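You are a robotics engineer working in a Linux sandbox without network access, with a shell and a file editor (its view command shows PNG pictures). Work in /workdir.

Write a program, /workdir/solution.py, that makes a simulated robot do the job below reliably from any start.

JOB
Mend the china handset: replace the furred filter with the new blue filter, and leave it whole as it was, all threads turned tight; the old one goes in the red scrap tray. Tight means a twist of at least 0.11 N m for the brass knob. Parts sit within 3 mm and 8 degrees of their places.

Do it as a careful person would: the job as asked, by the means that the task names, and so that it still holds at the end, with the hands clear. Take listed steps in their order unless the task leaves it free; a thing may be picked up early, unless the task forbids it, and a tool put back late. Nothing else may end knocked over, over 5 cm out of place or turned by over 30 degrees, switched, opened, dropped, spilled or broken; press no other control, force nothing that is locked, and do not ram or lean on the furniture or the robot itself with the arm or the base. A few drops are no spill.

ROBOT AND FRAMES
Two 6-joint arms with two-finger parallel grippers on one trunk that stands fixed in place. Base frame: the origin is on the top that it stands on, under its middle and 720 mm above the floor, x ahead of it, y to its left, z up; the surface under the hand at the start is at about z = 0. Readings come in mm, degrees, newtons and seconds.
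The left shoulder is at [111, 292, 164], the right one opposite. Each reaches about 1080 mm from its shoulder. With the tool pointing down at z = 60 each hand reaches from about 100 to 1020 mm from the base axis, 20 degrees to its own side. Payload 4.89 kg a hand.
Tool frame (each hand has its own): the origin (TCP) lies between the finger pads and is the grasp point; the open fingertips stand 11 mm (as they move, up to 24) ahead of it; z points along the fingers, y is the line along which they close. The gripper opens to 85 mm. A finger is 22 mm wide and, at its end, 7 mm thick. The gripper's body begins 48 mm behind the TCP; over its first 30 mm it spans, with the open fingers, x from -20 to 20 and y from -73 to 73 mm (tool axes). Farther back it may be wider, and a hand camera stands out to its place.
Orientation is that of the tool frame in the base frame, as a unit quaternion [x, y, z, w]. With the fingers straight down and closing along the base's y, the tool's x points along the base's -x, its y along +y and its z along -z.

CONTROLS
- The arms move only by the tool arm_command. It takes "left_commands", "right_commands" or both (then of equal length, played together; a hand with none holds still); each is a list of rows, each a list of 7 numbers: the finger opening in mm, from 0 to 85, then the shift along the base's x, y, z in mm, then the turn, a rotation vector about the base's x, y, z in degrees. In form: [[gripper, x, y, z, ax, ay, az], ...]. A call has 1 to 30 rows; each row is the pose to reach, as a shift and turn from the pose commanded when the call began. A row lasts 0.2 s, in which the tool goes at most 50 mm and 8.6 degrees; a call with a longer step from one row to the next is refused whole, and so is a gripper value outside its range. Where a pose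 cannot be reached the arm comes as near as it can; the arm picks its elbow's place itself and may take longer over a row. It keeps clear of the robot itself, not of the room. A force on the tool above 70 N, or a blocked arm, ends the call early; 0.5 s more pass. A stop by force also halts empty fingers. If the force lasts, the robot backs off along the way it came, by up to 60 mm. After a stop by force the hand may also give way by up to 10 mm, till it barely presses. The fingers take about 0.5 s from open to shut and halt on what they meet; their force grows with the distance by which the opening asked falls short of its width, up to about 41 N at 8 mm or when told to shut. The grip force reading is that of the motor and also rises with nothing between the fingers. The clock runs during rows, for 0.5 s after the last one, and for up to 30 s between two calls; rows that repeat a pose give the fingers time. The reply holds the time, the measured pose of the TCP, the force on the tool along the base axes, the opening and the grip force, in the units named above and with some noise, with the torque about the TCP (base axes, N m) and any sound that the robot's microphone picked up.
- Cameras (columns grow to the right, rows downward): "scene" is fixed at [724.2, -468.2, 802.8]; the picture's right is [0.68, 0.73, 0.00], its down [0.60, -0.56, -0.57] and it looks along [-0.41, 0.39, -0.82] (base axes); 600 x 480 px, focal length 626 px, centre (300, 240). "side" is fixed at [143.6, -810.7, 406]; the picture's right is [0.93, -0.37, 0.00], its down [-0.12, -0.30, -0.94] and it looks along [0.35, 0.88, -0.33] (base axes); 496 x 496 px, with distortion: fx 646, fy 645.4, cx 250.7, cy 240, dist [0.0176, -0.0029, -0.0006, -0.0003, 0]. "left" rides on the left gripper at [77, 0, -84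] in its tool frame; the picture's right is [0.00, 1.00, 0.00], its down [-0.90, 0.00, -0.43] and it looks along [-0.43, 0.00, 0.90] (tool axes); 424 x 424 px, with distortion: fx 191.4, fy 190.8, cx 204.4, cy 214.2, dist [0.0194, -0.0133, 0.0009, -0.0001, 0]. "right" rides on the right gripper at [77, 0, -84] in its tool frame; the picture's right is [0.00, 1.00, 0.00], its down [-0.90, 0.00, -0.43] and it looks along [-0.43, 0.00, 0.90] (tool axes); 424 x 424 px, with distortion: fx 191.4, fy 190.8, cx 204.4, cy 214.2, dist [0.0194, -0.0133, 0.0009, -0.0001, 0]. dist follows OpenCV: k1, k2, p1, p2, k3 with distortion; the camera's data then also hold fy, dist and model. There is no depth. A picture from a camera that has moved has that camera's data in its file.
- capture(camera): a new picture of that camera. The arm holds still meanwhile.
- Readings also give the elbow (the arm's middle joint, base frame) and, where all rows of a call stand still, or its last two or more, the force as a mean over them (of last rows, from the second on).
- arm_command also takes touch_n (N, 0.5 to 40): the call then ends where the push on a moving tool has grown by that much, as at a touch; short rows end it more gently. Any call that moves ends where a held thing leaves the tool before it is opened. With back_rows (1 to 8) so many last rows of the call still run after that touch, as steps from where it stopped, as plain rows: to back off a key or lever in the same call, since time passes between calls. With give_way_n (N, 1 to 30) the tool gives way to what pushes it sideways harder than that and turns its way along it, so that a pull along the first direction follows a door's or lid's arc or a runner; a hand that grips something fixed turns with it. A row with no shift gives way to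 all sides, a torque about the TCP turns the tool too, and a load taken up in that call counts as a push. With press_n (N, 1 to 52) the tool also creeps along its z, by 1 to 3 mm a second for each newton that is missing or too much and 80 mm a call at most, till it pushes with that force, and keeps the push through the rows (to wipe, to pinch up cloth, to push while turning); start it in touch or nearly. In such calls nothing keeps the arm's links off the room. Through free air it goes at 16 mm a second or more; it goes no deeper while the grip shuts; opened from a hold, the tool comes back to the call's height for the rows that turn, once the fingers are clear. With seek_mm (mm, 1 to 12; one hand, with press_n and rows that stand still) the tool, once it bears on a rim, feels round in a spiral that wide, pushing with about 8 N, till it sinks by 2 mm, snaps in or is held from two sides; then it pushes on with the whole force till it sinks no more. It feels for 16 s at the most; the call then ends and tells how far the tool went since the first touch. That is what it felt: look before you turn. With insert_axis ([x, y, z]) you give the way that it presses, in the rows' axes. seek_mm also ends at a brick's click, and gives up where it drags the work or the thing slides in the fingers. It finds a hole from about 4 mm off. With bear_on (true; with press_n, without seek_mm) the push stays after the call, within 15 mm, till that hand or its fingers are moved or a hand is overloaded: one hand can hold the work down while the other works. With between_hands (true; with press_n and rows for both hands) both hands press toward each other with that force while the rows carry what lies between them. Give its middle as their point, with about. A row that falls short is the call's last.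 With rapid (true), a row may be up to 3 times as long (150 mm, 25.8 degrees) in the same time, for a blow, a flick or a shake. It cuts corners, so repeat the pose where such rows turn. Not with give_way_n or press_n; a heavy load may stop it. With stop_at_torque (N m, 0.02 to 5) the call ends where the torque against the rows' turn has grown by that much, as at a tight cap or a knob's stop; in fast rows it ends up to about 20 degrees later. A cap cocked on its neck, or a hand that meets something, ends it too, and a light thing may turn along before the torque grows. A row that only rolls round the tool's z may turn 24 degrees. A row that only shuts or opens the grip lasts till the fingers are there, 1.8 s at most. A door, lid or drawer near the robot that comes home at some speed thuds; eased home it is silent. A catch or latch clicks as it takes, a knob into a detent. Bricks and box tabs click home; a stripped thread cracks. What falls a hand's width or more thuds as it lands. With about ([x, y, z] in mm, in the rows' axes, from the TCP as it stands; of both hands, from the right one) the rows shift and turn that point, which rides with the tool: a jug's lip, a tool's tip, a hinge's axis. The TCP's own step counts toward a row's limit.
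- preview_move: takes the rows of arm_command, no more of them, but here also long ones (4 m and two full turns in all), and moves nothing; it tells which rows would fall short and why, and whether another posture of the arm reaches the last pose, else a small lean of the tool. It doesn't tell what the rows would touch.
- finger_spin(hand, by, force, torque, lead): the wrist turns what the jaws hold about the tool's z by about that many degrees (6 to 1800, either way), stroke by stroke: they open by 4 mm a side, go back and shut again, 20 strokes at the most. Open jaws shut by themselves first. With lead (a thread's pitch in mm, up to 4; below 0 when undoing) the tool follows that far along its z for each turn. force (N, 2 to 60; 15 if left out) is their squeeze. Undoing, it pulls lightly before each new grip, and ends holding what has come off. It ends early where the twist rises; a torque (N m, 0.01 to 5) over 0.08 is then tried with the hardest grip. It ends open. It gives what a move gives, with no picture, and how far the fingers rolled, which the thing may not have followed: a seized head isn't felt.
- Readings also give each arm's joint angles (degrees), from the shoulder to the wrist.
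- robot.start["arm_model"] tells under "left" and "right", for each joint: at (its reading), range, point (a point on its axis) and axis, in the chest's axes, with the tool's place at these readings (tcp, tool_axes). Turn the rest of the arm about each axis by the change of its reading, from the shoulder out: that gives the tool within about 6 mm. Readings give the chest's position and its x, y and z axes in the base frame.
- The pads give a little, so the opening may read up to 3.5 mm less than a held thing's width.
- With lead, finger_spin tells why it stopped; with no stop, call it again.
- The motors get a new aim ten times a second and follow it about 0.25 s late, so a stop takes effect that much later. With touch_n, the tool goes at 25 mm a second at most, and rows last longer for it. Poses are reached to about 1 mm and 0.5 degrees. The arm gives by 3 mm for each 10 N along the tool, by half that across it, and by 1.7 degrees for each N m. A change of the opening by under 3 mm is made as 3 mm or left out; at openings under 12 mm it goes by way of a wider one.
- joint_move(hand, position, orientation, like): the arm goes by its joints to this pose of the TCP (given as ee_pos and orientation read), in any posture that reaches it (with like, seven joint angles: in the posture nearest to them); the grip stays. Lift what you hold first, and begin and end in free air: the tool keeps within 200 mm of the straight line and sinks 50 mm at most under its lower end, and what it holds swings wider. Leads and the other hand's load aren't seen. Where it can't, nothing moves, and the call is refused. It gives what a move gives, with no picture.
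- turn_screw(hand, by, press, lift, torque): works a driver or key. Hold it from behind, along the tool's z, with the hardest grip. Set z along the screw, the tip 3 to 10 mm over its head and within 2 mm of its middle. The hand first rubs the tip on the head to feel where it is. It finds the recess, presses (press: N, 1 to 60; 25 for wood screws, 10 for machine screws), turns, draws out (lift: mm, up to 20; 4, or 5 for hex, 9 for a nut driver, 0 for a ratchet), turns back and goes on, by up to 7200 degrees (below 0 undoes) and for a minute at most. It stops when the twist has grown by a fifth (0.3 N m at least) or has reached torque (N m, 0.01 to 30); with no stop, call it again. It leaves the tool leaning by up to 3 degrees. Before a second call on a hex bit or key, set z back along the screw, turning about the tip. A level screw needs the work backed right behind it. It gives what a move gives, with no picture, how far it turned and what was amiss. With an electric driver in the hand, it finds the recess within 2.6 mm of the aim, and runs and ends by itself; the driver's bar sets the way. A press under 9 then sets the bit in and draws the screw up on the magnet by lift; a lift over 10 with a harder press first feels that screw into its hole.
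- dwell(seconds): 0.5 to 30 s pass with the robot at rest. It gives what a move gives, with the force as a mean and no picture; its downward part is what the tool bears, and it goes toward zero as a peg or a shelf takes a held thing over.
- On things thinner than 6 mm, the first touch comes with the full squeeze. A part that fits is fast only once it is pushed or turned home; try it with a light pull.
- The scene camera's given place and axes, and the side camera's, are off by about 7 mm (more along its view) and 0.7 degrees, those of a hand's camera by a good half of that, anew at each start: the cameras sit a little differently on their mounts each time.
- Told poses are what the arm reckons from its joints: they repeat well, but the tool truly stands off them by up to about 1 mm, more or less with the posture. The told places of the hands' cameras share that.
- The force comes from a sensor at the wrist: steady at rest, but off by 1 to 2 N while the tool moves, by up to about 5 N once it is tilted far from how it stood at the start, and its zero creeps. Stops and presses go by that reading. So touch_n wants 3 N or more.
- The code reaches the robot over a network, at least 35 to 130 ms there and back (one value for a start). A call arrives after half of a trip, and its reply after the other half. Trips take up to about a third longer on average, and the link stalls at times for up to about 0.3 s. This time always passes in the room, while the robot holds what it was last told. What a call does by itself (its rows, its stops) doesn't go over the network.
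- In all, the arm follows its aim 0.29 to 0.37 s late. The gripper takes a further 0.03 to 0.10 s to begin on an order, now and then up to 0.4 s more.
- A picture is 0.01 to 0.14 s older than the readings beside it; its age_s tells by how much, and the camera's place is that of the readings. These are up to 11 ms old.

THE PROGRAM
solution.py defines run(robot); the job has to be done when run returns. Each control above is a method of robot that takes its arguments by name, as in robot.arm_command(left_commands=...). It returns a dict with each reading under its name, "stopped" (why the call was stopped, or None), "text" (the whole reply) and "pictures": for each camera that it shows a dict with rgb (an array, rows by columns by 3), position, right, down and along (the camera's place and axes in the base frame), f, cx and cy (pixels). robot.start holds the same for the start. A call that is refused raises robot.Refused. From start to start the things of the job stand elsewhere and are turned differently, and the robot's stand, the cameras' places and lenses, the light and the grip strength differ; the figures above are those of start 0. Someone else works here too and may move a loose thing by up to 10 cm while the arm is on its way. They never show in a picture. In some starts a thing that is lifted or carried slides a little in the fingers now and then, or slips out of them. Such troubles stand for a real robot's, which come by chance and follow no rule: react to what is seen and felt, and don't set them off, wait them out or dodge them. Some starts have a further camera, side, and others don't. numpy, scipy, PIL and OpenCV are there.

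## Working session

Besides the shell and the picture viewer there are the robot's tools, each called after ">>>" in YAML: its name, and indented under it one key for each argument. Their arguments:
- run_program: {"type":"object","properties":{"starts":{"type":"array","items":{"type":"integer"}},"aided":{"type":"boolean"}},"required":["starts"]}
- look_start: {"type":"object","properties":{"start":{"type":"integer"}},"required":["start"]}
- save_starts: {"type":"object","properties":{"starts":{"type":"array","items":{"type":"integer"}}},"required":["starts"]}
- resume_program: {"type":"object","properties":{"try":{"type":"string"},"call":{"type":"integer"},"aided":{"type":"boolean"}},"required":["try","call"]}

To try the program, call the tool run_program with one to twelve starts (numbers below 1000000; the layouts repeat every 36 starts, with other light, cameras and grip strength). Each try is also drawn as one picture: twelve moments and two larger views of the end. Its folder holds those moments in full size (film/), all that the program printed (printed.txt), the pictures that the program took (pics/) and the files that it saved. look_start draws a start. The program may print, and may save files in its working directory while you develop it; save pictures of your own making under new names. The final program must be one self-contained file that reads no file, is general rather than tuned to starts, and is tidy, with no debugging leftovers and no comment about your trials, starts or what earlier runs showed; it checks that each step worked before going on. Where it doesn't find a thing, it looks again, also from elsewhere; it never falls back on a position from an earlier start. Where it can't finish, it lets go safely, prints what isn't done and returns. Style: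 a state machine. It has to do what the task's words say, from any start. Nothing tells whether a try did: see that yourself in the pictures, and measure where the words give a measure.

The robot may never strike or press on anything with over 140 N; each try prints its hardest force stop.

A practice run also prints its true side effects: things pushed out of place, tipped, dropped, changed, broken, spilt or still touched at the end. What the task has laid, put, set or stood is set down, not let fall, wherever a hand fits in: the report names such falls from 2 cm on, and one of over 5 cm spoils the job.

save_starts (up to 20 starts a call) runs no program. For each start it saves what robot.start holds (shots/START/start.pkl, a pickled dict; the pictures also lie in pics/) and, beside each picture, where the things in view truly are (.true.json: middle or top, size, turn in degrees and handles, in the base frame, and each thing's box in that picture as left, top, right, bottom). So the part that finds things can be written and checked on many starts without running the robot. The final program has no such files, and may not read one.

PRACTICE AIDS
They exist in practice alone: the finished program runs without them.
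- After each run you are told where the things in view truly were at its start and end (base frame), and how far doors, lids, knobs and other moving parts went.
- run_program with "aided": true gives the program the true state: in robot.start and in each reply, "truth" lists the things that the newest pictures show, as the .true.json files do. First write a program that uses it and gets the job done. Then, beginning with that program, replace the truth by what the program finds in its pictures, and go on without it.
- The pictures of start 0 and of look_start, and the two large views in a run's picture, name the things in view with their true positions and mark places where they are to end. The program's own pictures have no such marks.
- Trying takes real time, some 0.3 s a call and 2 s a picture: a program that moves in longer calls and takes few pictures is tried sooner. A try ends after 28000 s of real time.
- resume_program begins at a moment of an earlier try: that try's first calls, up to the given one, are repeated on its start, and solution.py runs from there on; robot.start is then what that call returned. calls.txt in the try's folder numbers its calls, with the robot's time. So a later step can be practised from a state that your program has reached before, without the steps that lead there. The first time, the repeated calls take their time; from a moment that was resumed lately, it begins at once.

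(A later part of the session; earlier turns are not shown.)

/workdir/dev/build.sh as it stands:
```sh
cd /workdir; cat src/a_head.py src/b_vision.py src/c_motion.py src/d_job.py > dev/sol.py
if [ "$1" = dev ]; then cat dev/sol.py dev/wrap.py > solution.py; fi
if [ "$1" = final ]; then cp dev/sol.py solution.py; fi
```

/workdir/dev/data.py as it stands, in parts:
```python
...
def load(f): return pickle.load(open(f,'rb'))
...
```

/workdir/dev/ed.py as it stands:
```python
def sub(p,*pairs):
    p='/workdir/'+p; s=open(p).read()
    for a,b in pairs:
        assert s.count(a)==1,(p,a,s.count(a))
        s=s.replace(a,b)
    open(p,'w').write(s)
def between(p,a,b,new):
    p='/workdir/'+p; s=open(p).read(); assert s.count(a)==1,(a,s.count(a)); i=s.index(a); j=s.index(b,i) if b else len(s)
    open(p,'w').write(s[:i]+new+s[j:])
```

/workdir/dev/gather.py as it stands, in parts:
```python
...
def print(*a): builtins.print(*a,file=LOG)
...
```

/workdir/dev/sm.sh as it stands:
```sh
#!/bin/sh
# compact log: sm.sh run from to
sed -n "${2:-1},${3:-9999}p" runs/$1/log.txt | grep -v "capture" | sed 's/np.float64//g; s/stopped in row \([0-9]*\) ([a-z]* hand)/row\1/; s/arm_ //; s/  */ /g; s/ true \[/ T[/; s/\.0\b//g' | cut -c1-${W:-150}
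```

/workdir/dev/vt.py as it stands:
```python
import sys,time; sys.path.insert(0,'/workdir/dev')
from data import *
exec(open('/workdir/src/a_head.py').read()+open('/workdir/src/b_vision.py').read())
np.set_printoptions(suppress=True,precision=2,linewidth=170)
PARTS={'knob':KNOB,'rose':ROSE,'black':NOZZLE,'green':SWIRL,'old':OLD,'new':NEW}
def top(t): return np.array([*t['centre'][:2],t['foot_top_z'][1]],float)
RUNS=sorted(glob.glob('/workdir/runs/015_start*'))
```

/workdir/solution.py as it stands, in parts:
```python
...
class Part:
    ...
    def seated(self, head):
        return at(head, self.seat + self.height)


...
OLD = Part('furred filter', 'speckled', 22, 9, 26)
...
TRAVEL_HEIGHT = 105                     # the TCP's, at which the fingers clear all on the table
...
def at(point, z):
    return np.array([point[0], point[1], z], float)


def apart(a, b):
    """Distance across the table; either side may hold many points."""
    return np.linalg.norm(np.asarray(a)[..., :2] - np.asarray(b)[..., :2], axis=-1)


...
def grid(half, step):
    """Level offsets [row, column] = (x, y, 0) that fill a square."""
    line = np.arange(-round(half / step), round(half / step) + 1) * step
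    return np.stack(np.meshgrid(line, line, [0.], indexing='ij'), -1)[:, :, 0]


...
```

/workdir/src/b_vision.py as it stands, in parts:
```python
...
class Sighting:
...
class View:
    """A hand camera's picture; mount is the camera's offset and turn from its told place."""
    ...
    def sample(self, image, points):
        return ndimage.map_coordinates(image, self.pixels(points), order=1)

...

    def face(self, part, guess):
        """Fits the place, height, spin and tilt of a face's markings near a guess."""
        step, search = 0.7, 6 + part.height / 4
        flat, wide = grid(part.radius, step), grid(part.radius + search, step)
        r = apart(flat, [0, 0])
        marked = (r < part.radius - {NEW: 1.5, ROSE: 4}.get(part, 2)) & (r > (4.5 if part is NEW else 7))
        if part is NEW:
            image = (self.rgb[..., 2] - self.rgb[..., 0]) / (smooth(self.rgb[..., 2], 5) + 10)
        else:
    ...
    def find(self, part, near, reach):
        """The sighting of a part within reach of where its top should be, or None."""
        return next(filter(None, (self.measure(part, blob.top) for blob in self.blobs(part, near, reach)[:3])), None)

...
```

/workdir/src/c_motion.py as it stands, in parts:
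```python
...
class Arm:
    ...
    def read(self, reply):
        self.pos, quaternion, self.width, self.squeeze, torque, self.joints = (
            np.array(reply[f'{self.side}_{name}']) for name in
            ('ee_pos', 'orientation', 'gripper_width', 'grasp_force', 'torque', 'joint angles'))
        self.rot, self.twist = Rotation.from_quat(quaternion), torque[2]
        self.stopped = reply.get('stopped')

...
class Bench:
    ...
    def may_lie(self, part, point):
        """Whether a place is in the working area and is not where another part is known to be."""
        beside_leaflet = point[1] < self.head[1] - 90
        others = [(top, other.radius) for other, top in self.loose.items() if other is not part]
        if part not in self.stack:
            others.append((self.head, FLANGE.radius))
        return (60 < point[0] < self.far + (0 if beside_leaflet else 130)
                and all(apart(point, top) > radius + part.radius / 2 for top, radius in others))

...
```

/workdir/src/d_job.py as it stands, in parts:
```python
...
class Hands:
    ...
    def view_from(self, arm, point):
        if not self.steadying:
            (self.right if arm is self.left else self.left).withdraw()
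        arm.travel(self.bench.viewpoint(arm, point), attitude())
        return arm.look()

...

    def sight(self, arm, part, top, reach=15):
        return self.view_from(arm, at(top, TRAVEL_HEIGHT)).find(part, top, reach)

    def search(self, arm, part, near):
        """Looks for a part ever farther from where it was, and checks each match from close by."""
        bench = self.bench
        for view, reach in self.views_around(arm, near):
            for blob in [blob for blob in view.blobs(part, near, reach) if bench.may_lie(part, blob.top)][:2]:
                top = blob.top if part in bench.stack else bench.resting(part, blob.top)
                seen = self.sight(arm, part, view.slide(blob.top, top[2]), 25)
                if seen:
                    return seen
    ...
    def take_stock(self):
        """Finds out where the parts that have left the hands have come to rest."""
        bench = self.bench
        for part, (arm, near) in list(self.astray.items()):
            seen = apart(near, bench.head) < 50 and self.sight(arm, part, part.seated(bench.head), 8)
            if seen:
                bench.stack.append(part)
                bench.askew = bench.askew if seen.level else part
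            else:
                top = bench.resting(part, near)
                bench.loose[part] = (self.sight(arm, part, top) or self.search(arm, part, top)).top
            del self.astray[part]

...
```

View /workdir/dev/o.png

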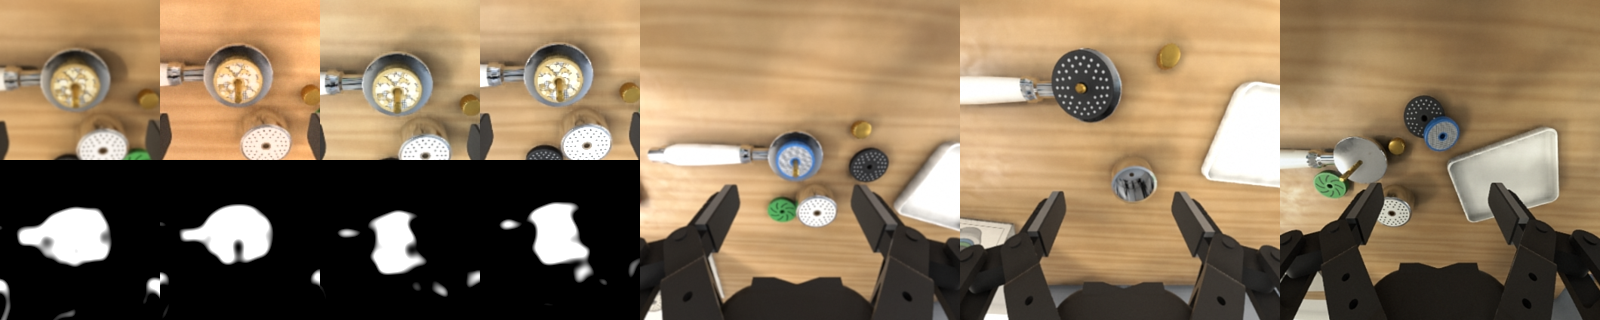

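```bash
cd /workdir; W=165 dev/sm.sh 019_start271 470 484; echo ...; W=165 dev/sm.sh 019_start271 528 620; cat runs/019_start271/printed.txt; ls runs/019_start271 | grep -v pkl
```

```text
* aim_at_stud
 measure spray rose [242.6 -8.6 57] -> [248.5 -8.5 57] s0.97 tilt 0.4 spin 88.7 T[249 -8 42] yaw -91 tilt 0
 measure brass knob [268.5 -8.8 88.5] -> [267.3 -8.6 88.5] s0.84 tilt 0 spin 0 T[269 -8 79] yaw -71 tilt 0
 = aim_at_stud [248.5 -8.5 0][0 0 0]
* slip_on [248.5 -8.5 0] [0 0 0]
 #316 t658 l 3r [0 -18 -0 0 0 0 0] -> [250 -8.6 102.4] w 19.7 g 28.9 F [0 0 -0] Tz -0.01 
 #317 t660 l 11r [0 -0 0 -14 0 0 0] {'touch_n': 5} -> [250.5 -8.9 96.3] w 19.7 g 28.4 F [0 0 1] Tz 0 STOP row6: the force on the tool changed 
 #318 t661 l 2r [0 0 0 6 0 0 0] -> [250.4 -9 102.3] w 19.7 g 28.9 F [1 0 -0] Tz 0 
 #319 t662 l 2r [0 1 0 0 -0 -0 0] -> [250.6 -8 102] w 19.7 g 28.9 F [0 -0 -1] Tz 0 
 #320 t664 l 11r [0 0 -0 -14 0 0 0] {'touch_n': 5} -> [250.3 -7.7 96.4] w 19.7 g 28.6 F [0 -0 1] Tz 0 STOP row7: the force on the tool changed 
 #321 t665 l 2r [0 0 0 6 0 0 0] -> [250.7 -8.3 102.2] w 19.7 g 29.4 F [0 0 -0] Tz -0.02 
 #322 t666 l 2r [0 0 0 -0 0 0 0] -> [250.7 -8.3 102] w 19.7 g 29.1 F [0 0 -0] Tz 0 
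 #323 t668 l 11r [0 -0 0 -14 0 0 0] {'touch_n': 5} -> [251.3 -8.7 96.1] w 19.7 g 28.9 F [0 0 1] Tz 0 STOP row8: the force on the tool changed 
 #324 t669 l 2r [0 0 0 6 0 0 0] -> [250.9 -8.3 102.1] w 19.7 g 28.8 F [0 -0 -1] Tz -0.01 
...
 #368 t731 l 12r [0 0 0 -15 0 0 0] {'touch_n': 5} -> [251 -10.7 97.1] w 19.7 g 29 F [1 -1 0] Tz 0 STOP row8: the force on the tool changed 
 #369 t732 l 2r [0 0 0 6 0 0 0] -> [251.1 -10.3 103.3] w 19.7 g 29.1 F [1 0 -1] Tz -0.01 
 #370 t733 l 2r [0 1 1 0 0 -0 0] -> [252 -9.8 103.2] w 19.7 g 28.9 F [0 0 -0] Tz 0 
 #371 t735 l 12r [0 -0 0 -15 0 0 0] {'touch_n': 5} -> [252.5 -10.4 97.2] w 19.7 g 29.2 F [0 0 1] Tz 0 STOP row7: the force on the tool changed 
 #372 t736 l 2r [0 0 0 6 0 0 0] -> [252 -10 103.2] w 19.7 g 28.8 F [1 -0 -1] Tz -0.01 
!!! TROUBLE the brass knob does not go over the stud
* recover
* park left
* lower left [218.5 71.5 0] [0 0 0]
 #373 t737 l 2r [0 0 0 -1 0 0 0] -> [252 -9.9 102] w 19.7 g 29 F [1 0 -0] Tz -0.01 
 #374 t739 l 4r [0 -32 82 -0 -0 0 -0] -> [219.3 72 102] w 19.7 g 28.6 F [0 -0 0] Tz 0 
 #375 t742 l 15r [0 0 -0 -66 0 0 0] {'touch_n': 6} -> [219.2 71.7 35.9] w 19.7 g 28.5 F [0 0 0] Tz 0 
 #376 t744 l 7r [0 0 -0 -14 0 0 0] {'touch_n': 4} -> [219.6 71.6 31.2] w 19.7 g 28.4 F [0 -0 0] Tz 0.01 STOP row4: the force on the tool changed 
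 = lower True
 #377 t745 l 3r [33 0 0 0 0 0 0] -> [219.6 71.6 31.1] w 33.1 g 0.1 F [1 0 0] Tz 0 
 #378 t747 l 3r [33 0 0 74 0 0 0] -> [219.6 71.9 105.1] w 33.1 g 0 F [1 0 0] Tz -0.01 
 #379 t748 r 3r [40 0 0 0 0 0 0] -> [247.4 -144.3 29.9] w 40.3 g 0.1 F [1 0 -0] Tz 0.05 
 #380 t749 r 3r [40 -0 -19 72 0 0 0] -> [246.9 -163.7 101.1] w 40.3 g 0 F [1 0 -1] Tz 0.06 
 #381 t750 r 2r [40 0 0 3 0 0 0] -> [247.1 -163.7 104.2] w 40.3 g 0.1 F [1 0 -1] Tz 0.04 
 #382 t754 r 14r [85 93 -176 195 -12 12 -89] -> [339.5 -339.5 299.8] w 85.3 g 0 F [-0 0 -0] Tz 0.02 
 #383 t756 l 2r [85 -1 -0 -0 0 0 0] -> [218.8 71.8 104.9] w 84.7 g 0 F [1 -0 -0] Tz -0.01 
 measure brass knob [216.8 70 14.5] -> [219.5 70.5 14.5] s0.84 tilt 0 spin 0 T[220 72 7] yaw -69 tilt 0
 #385 t757 l 4r [85 30 -80 0 0 0 0] -> [248.3 -8.6 105.2] w 84.7 g 0 F [0 1 0] Tz 0 
 measure spray rose [248.5 -7 57] -> [248.2 -7.1 57] s0.97 tilt 0.3 spin 91.8 T[248 -6 42] yaw -88 tilt 0
* fit
* pick_up left brass knob
 #387 t760 l 4r [85 -29 79 -0 0 0 0] -> [219.1 70.7 104.5] w 84.7 g 0 F [1 0 0] Tz 0 
 #389 t762 l 3r [40 0 -0 0 0 0 -10] -> [219.2 70.5 104.5] w 40 g 0 F [1 -0 0] Tz 0 
 #390 t764 l 3r [40 0 0 -35 0 0 0] -> [219.5 70.2 70] w 40 g 0 F [0 0 1] Tz 0.01 
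 measure brass knob [216.5 70.5 14.5] -> [219.2 70.7 14.5] s0.86 tilt 0 spin 0 T[220 72 7] yaw -69 tilt 0
* grasp left brass knob [219.2 70.7 14.5] Grip(yaw=-10, lean=0, offset=(0), gap=6.5)
 #392 t765 l 2r [33 -0 0 -19 0 0 0] -> [219.2 70.5 50.6] w 33.1 g 0 F [1 0 1] Tz 0 
 #393 t767 l 4r [33 -0 0 -22 0 0 0] {'touch_n': 6} -> [219.2 70.6 28.5] w 33.1 g 0 F [0 -0 1] Tz 0 
 #394 t768 l 3r [0 0 0 0 0 0 0] -> [219.2 70.6 28.5] w 20 g 28.4 F [1 -0 1] Tz 0 
 = pick_up True
 #395 t771 l 9r [0 0 0 74 0 0 0] -> [219.1 70.7 102.7] w 20 g 28.7 F [0 0 -0] Tz -0.01 
 #396 t772 l 4r [0 49 -78 -0 0 0 10] -> [268.3 -6.9 102.5] w 20 g 28.9 F [0 0 0] Tz 0 
 measure spray rose [243.7 -7.1 57] -> [248.1 -7.3 57] s0.97 tilt 0.2 spin 91.8 T[248 -6 42] yaw -88 tilt 0
* steady_handle
 #399 t777 r 14r [38 -93 175 -192 12 -12 89] -> [246.8 -163.9 108.3] w 38.3 g 0 F [0 -0 0] Tz 0.05 
 measure spray rose [242.1 -7.3 57] -> [247.9 -7.1 57] s0.98 tilt 0.3 spin 91.8 T[248 -6 42] yaw -88 tilt 0
 #401 t782 r 6r [38 0 21 -77 0 0 0] {'touch_n': 8} -> [247.3 -143.5 30.2] w 38.3 g 0 F [0 0 -0] Tz 0.03 
 #402 t783 r 3r [0 0 0 0 0 0 0] -> [247.2 -143.6 30.3] w 26.7 g 29 F [0 -1 0] Tz 0.05 
* aim_at_stud
 measure spray rose [241.9 -7.1 57] -> [247.9 -7.2 57] s0.98 tilt 0.4 spin 91.8 T[248 -6 42] yaw -88 tilt 0
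 measure brass knob [268.3 -7 88.5] -> [268.3 -7.6 88.5] s0.85 tilt 0 spin 0 T[269 -7 81] yaw -59 tilt 0
 = aim_at_stud [247.9 -7.2 0][0 0 0]
* slip_on [247.9 -7.2 0] [0 0 0]
 #404 t786 l 3r [0 -20 1 0 0 0 0] -> [248.2 -6.6 103] w 20 g 29.3 F [1 0 0] Tz 0 
 #405 t788 l 11r [0 -0 0 -14 0 0 0] {'touch_n': 5} -> [247.9 -6.7 91.6] w 20 g 29 F [1 0 0] Tz 0.01 STOP row11: the force on the tool changed 
* tighten
 #406 t830 fing l {'by': 720, 'force': 25, 'lead': 1, 'torque': 0.2} -> [249 -6.7 89.1] w 29.6 g 0 F [0 -0 0] Tz -0.01 rolled 720
 #407 t831 l 2r [30 0 0 -1 0 0 0] -> [249.1 -6.4 88.4] w 29.6 g 0 F [0 0 -0] Tz -0.01 
 #408 t880 fing l {'by': 720, 'force': 25, 'lead': 1, 'torque': 0.2} -> [248.5 -6.3 85.6] w 29.6 g 0.1 F [0 0 -0] Tz -0.01 rolled 720
 #409 t882 l 2r [30 0 0 3 0 0 0] -> [248.4 -6.3 88.6] w 29.6 g 0.1 F [0 0 -0] Tz -0.01 
 #410 t931 fing l {'by': 720, 'force': 25, 'lead': 1, 'torque': 0.2} -> [248.8 -6.3 86.4] w 30.4 g 0.1 F [0 0 -0] Tz 0 rolled 720
 #411 t932 l 2r [30 0 0 2 0 0 0] -> [248.6 -6.4 88.4] w 30.4 g 0.1 F [0 0 0] Tz 0 
 #412 t952 fing l {'by': 720, 'force': 25, 'lead': 1, 'torque': 0.2} -> [248.5 -6.5 88] w 29.3 g 0 F [0 0 1] Tz -0.01 STOP the twist at the wrist rose to the torque 
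* knob_resists
 #413 t954 l 9r [34 0 0 -3 1 0 32] -> [248.6 -6.6 85.5] w 34.5 g 0.2 F [0 1 0] Tz 0 
 #414 t956 l 3r [0 0 0 0 0 0 0] -> [248.6 -6.6 85.6] w 19.7 g 28.8 F [0 0 2] Tz 0.1 
 #415 t957 l 4r [0 0 0 0 0 0 -4] -> [248.8 -6.7 85.6] w 19.7 g 29 F [0 0 1] Tz 0.25 
 #416 t959 l 4r [0 0 0 0 0 0 -4] -> [248.9 -6.7 85.6] w 20 g 29 F [0 -0 1] Tz 0.13 
 #417 t960 l 4r [0 0 0 0 0 0 -4] -> [248.9 -6.7 85.5] w 20 g 28.8 F [1 -0 0] Tz 0.04 
 #418 t962 l 4r [0 0 0 0 0 0 -4] -> [248.9 -6.7 85.5] w 20 g 28.7 F [-0 -0 0] Tz 0.12 
 #419 t963 l 4r [0 0 0 0 0 0 -4] -> [248.9 -6.7 85.5] w 19.7 g 28.5 F [0 -0 0] Tz 0.09 
 #420 t965 l 4r [0 0 0 0 0 0 -4] -> [248.9 -6.7 85.5] w 19.7 g 28.9 F [-0 -0 1] Tz 0.06 
 #421 t966 l 4r [0 0 0 0 0 0 -4] -> [248.9 -6.7 85.5] w 19.1 g 29.2 F [1 -0 0] Tz 0.01 
 #422 t968 l 4r [0 0 0 0 0 0 -4] -> [248.9 -6.7 85.5] w 19.7 g 29.2 F [1 0 1] Tz -0.03 
 #423 t969 l 4r [0 0 0 0 0 0 -4] -> [248.9 -6.7 85.5] w 19.7 g 28.8 F [1 -0 0] Tz 0.19 
 #424 t971 l 4r [0 0 0 0 0 0 -4] -> [249 -6.7 85.5] w 19.7 g 28.8 F [0 0 1] Tz 0.24 
 #425 t972 l 3r [34 0 0 0 0 0 0] -> [249 -6.7 85.4] w 34.5 g 0 F [0 0 0] Tz 0 
 = knob_resists True
* inspect
 #426 t973 l 2r [34 0 0 20 0 0 0] -> [248.6 -6.3 104.6] w 34.5 g 0 F [0 0 0] Tz -0.01 
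 #427 t975 r 3r [40 0 0 0 0 0 0] -> [247.3 -143.5 30.1] w 40.3 g 0 F [0 0 -1] Tz 0.03 
 #428 t976 r 3r [40 -0 -19 72 0 0 0] -> [246.7 -162.7 102.3] w 40.3 g 0.1 F [0 0 -1] Tz 0.01 
 #429 t978 r 2r [40 0 0 3 0 0 0] -> [246.9 -162.7 104.7] w 40.3 g 0 F [0 0 -1] Tz 0.01 
 #430 t981 r 14r [85 93 -177 195 -12 12 -89] -> [340.4 -339.8 299.5] w 85.3 g 0 F [-1 0 -1] Tz 0 
 #431 t982 l 3r [85 -1 -1 0 0 0 10] -> [247.5 -7.2 104.6] w 85.3 g 0.1 F [1 0 -0] Tz -0.01 
 measure spray rose [247.9 -7.2 57] -> [248.2 -7 57] s0.93 tilt 0.2 spin 91.4 T[249 -6 42] yaw -88 tilt 0
 #433 t984 l 2r [85 0 0 0 0 0 0] -> [248.9 -6.4 104.4] w 85.3 g 0.1 F [0 -0 -0] Tz -0.01 
 measure brass knob [245.2 -7 71.5] -> [248.2 -7.2 71.5] s0.83 tilt 0 spin 0 T[249 -6 64] yaw -73 tilt 0
 #435 t988 l 14r [85 102 427 195 0 0 0] -> [349.2 420.1 299.9] w 85.3 g 0.1 F [0 -0 -0] Tz 0 
 #436 t990 r 7r [85 -37 30 -195 0 0 0] -> [303.1 -310 105.1] w 85.3 g 0.1 F [-0 -0 0] Tz 0.01 
fit: the green swirl disc has slipped out of the fingers
fit: the black nozzle disc has slipped out of the fingers
fit: the black nozzle disc has slipped out of the fingers
fit: the brass knob has slipped out of the fingers
fit: the brass knob does not go over the stud
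The handset is mended, and the furred filter lies in the scrap tray.
calls 440 time 994.2
calls.txt
film
film.png
log.txt
pics
printed.txt
solution.py
```

```bash
cd /workdir; sed -n 474,532p runs/019_start271/log.txt | grep touch_n | sed 's/.*-> //; s/ w .*//' | tr '\n' ' '; echo; cat dev/ins.py; python3 dev/ins.py $(ls runs | grep -E '^01[89]') | cut -c1-220
```

```text
[250.5 -8.9 96.3] [250.3 -7.7 96.4] [251.3 -8.7 96.1] [248.9 -7.4 93.9] [248.3 -7.6 93.6] [249.0 -9.3 96.2] [251.1 -10.4 96.6] [251.6 -8.6 96.7] [252.2 -7.4 96.6] [251.7 -6.2 96.8] [248.9 -6.6 94.3] [248.8 -6.8 94.1] [248.2 -6.6 94.3] [248.1 -9.1 97.3] [247.6 -10.0 97.1] [248.3 -9.9 97.4] [250.5 -11.1 97.2] [251.0 -10.7 97.1] [252.5 -10.4 97.2] 
# per run: probes for each part, twists, turns
import sys,re
for r in sys.argv[1:]:
    L=open(f'/workdir/runs/{r}/log.txt').read().split('\n'); out=[]; i=0
    while i<len(L):
        l=L[i]
        if l.startswith('* slip_on'):
            n=0; i+=1
            while i<len(L) and L[i].startswith('  #'):
                n+='touch_n' in L[i]; i+=1
            out.append(f'p{n}'); continue
        if l.startswith('* knob_resists'):
            t=[]; i+=1
            while L[i].startswith('  #'): t.append(re.search(r'Tz (\S+)',L[i])[1].replace('0.','.')); g=re.search(r' g (\S+)',L[i-1]); i+=1
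            out.append('T['+' '.join(t[:1]+t[2:-1])+'] g'+g[1]); continue
        m=re.search(r'rolled (\S+)',l)
        if m and 'fing' in l: out.append('r'+re.findall(r'rolled (\S+)',l)[-1])
        if 'TROUBLE' in l: out.append('!')
        i+=1
    print(r[-3:],' '.join(out))
183 r-820.0 r-720.0 r-720.0 ! p1 p1 p1 p1 p1 r720.0 r720.0 r720.0 r0.0 T[.03 .28 .16 .17 .14 .12 .09 .09 .08 .09 .25 .3] g39.8
187 r-811.0 r-900.0 r-540.0 p1 p1 p1 p2 p1 r720.0 r720.0 r720.0 r9.0 T[.01 .07 .11 .1 .09 .12 .28 .32] g44.1
193 r-810.0 r-720.0 r-720.0 p4 p4 p12 p11 p1 r720.0 r720.0 r678.0 T[.0 .04 .18 .11 .15 .07 .06 .05 .0 .11 .12 .31 .29] g38.3
201 r-810.0 r-900.0 r-540.0 p1 p1 p1 p1 p1 r720.0 r720.0 r720.0 r53.0 T[.03 .14 .06 .1 .08 .04 .18 .24] g32.6
221 r-831.0 r-900.0 r-540.0 p4 p1 p4 p12 p1 r720.0 r720.0 r720.0 r210.0 T[.0 .17 .07 .16 .12 .05 .04 .2 .28] g39.4 ! ! ! ! ! ! !
224 r-830.0 r-900.0 r-540.0 p1 p1 p1 p1 p1 r720.0 r720.0 r720.0 r58.0 T[-.03 .25 .17] g43.6
226 r-810.0 r-720.0 r-720.0 p4 p1 p5 p5 p1 r720.0 r720.0 r720.0 r50.0 T[.03 .23 .26] g40.6
233 r-820.0 r-900.0 r-540.0 p1 p3 p1 p2 p1 r720.0 r720.0 r720.0 r8.0 T[-.02 .08 .08 .27 .16] g29.6
239 r-810.0 r-900.0 r-540.0 p1 p2 p2 p5 p1 r720.0 r720.0 r720.0 r8.0 T[.0 .06 .05 .04 .05 .16 .15] g38.3
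240 r-810.0 r-900.0 r-540.0 p1 p1 p1 p1 p1 r720.0 r720.0 r720.0 r16.0 T[.0 .16 .09 .07 .15 .08 .09 .05 .12 .22 .17] g29.1
245 r-810.0 r-900.0 r-540.0 p1 p1 p1 p1 p1 r720.0 r720.0 r670.0 T[-.01 -.01 .13 .07 .05 .11 .08 .05 .06 .15 .22] g31.7
249 r-810.0 r-900.0 r-540.0 p4 p4 p1 p4 p1 r720.0 r720.0 r720.0 r9.0 T[-.01 .17 .27] g34.7
253 r-830.0 r-720.0 r-720.0 ! p1 p1 ! p1 p1 ! p1 r720.0 r720.0 r720.0 r0.0 T[-.01 .18 .18] g40.0
258 r-830.0 r-900.0 r-540.0 p1 p1 p1 p1 ! ! ! ! ! ! !
261 r-830.0 r-900.0 r-540.0 p1 p1 ! p1 ! ! p1 p1 r720.0 r720.0 r720.0 r0.0 T[.01 .07 .06 .06 -.01 .08 .14 .23 .29] g39.8
262 r-810.0 r-900.0 r-540.0 ! ! ! ! ! ! !
264 r-831.0 r-900.0 r-540.0 ! ! ! ! ! ! !
267 r-830.0 r-900.0 r-540.0 ! ! p1 p1 p1 p1 ! ! ! ! ! !
270 r-830.0 r-900.0 r-540.0 ! ! p1 ! p1 p1 p1 p1 r720.0 r720.0 r720.0 r50.0 T[.04 .13 .12 .12 .11 .09 .1 .23 .25] g32.8
271 r-820.0 r-900.0 r-540.0 p1 ! p1 ! ! p3 p1 ! p19 ! p1 r720.0 r720.0 r720.0 r1.0 T[.0 .25 .13 .04 .12 .09 .06 .01 -.03 .19 .24] g28.8
272 r-1000.0 r-900.0 r-360.0 ! ! ! ! ! ! !
279 r-830.0 r-720.0 r-720.0 ! ! p1 p1 p1 p1 ! p1 r720.0 r720.0 r720.0 r0.0 T[.03 .26 .22] g43.9
280 r-820.0 r-720.0 r-720.0 ! ! ! ! ! ! ! ! !
283 r-831.0 r-900.0 r-540.0 ! ! p1 p1 p1 p1 ! p1 r720.0 r720.0 r720.0 r46.0 T[.03 .28 .28] g31.5
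```

```bash
cd /workdir && cat > dev/e1.py <<'EOF'
from ed import *
sub('src/d_job.py',
('''    def sight(self, arm, part, top, reach=15):
        return self.view_from(arm, at(top, TRAVEL_HEIGHT)).find(part, top, reach)
''','''    def sight(self, arm, part, top, reach=15):
        seen = self.view_from(arm, at(top, TRAVEL_HEIGHT)).find(part, top, reach)
        return seen if seen and self.bench.may_lie(part, seen.top) else None

    def sight_on_stud(self, arm, part):
        top = part.seated(self.bench.head)
        view = self.view_from(arm, at(top, TRAVEL_HEIGHT))
        if part is OLD:     # its outline is lost against the flange, so its colour has to tell
            return Sighting(top, 1, level=True) if view.shows(part, top) else None
        return view.find(part, top, 8)
'''),
('''self.sight(arm, part, part.seated(bench.head), 8)''','''self.sight_on_stud(arm, part)'''))
sub('src/b_vision.py',
('''    def face(self, part, guess):''','''    def shows(self, part, top):
        """Whether the part's colour covers most of the place where its face should be."""
        points = top + grid(part.radius, 1)
        return self.sample(self.colours[part.colour], points[apart(points, top) < part.radius - 3]).mean() > 0.5

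    def face(self, part, guess):'''))
sub('src/c_motion.py',
('''        """Whether a place is in the working area and is not where another part is known to be."""
        beside_leaflet = point[1] < self.head[1] - 90
        others = [(top, other.radius) for other, top in self.loose.items() if other is not part]
''','''        """Whether a place is in the working area, and no known thing there could be taken for the part."""
        beside_leaflet = point[1] < self.head[1] - 90
        others = [(top, other.radius) for other, top in self.loose.items() if other is not part and not part.period]
'''))
EOF
cd dev && python3 e1.py && cat > t18.py <<'EOF'
from vt import *
import re
rows={'on':[], 'off':[]}
for d in sorted(glob.glob('/workdir/runs/01[789]_start*')):
    L=open(d+'/log.txt').read().split('\n')
    for i,l in enumerate(L):
        m=re.match(r'\s+measure head of the handset .* -> \[(.*?)\]',l)
        if not m: continue
        c=next(re.match(r'  #(\d+) capture (\w+)',k) for k in L[i::-1] if 'capture' in k)
        f=f'{d}/p{int(c[1]):03d}_{c[2]}.pkl'; o=pickle.load(open(f,'rb'))
        H=np.array(m[1].split(),float)
        old=[t for t in o['truth'] if t['name']=='furred filter']
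        on=bool(old) and apart(old[0]['centre'],H)<4
        v=View(o['pic'],np.zeros(6)); top=OLD.seated(H); points = top + grid(22, 1)
        rows['on' if on else 'off'].append(v.sample(v.colours['speckled'], points[apart(points, top) < 19]).mean())
for k,v in rows.items(): print(k,len(v),np.sort(v)[[0,1,2,-3,-2,-1]])
EOF
python3 t18.py; cd ..; sh dev/build.sh final; python3 -m pyflakes solution.py; awk 'length>120' solution.py; wc -l solution.py
```

```text
on 39 [0.69 0.82 0.85 1.   1.   1.  ]
off 39 [0.   0.   0.   0.02 0.02 0.03]
1076 solution.py
python3.13: No module named pyflakes
```

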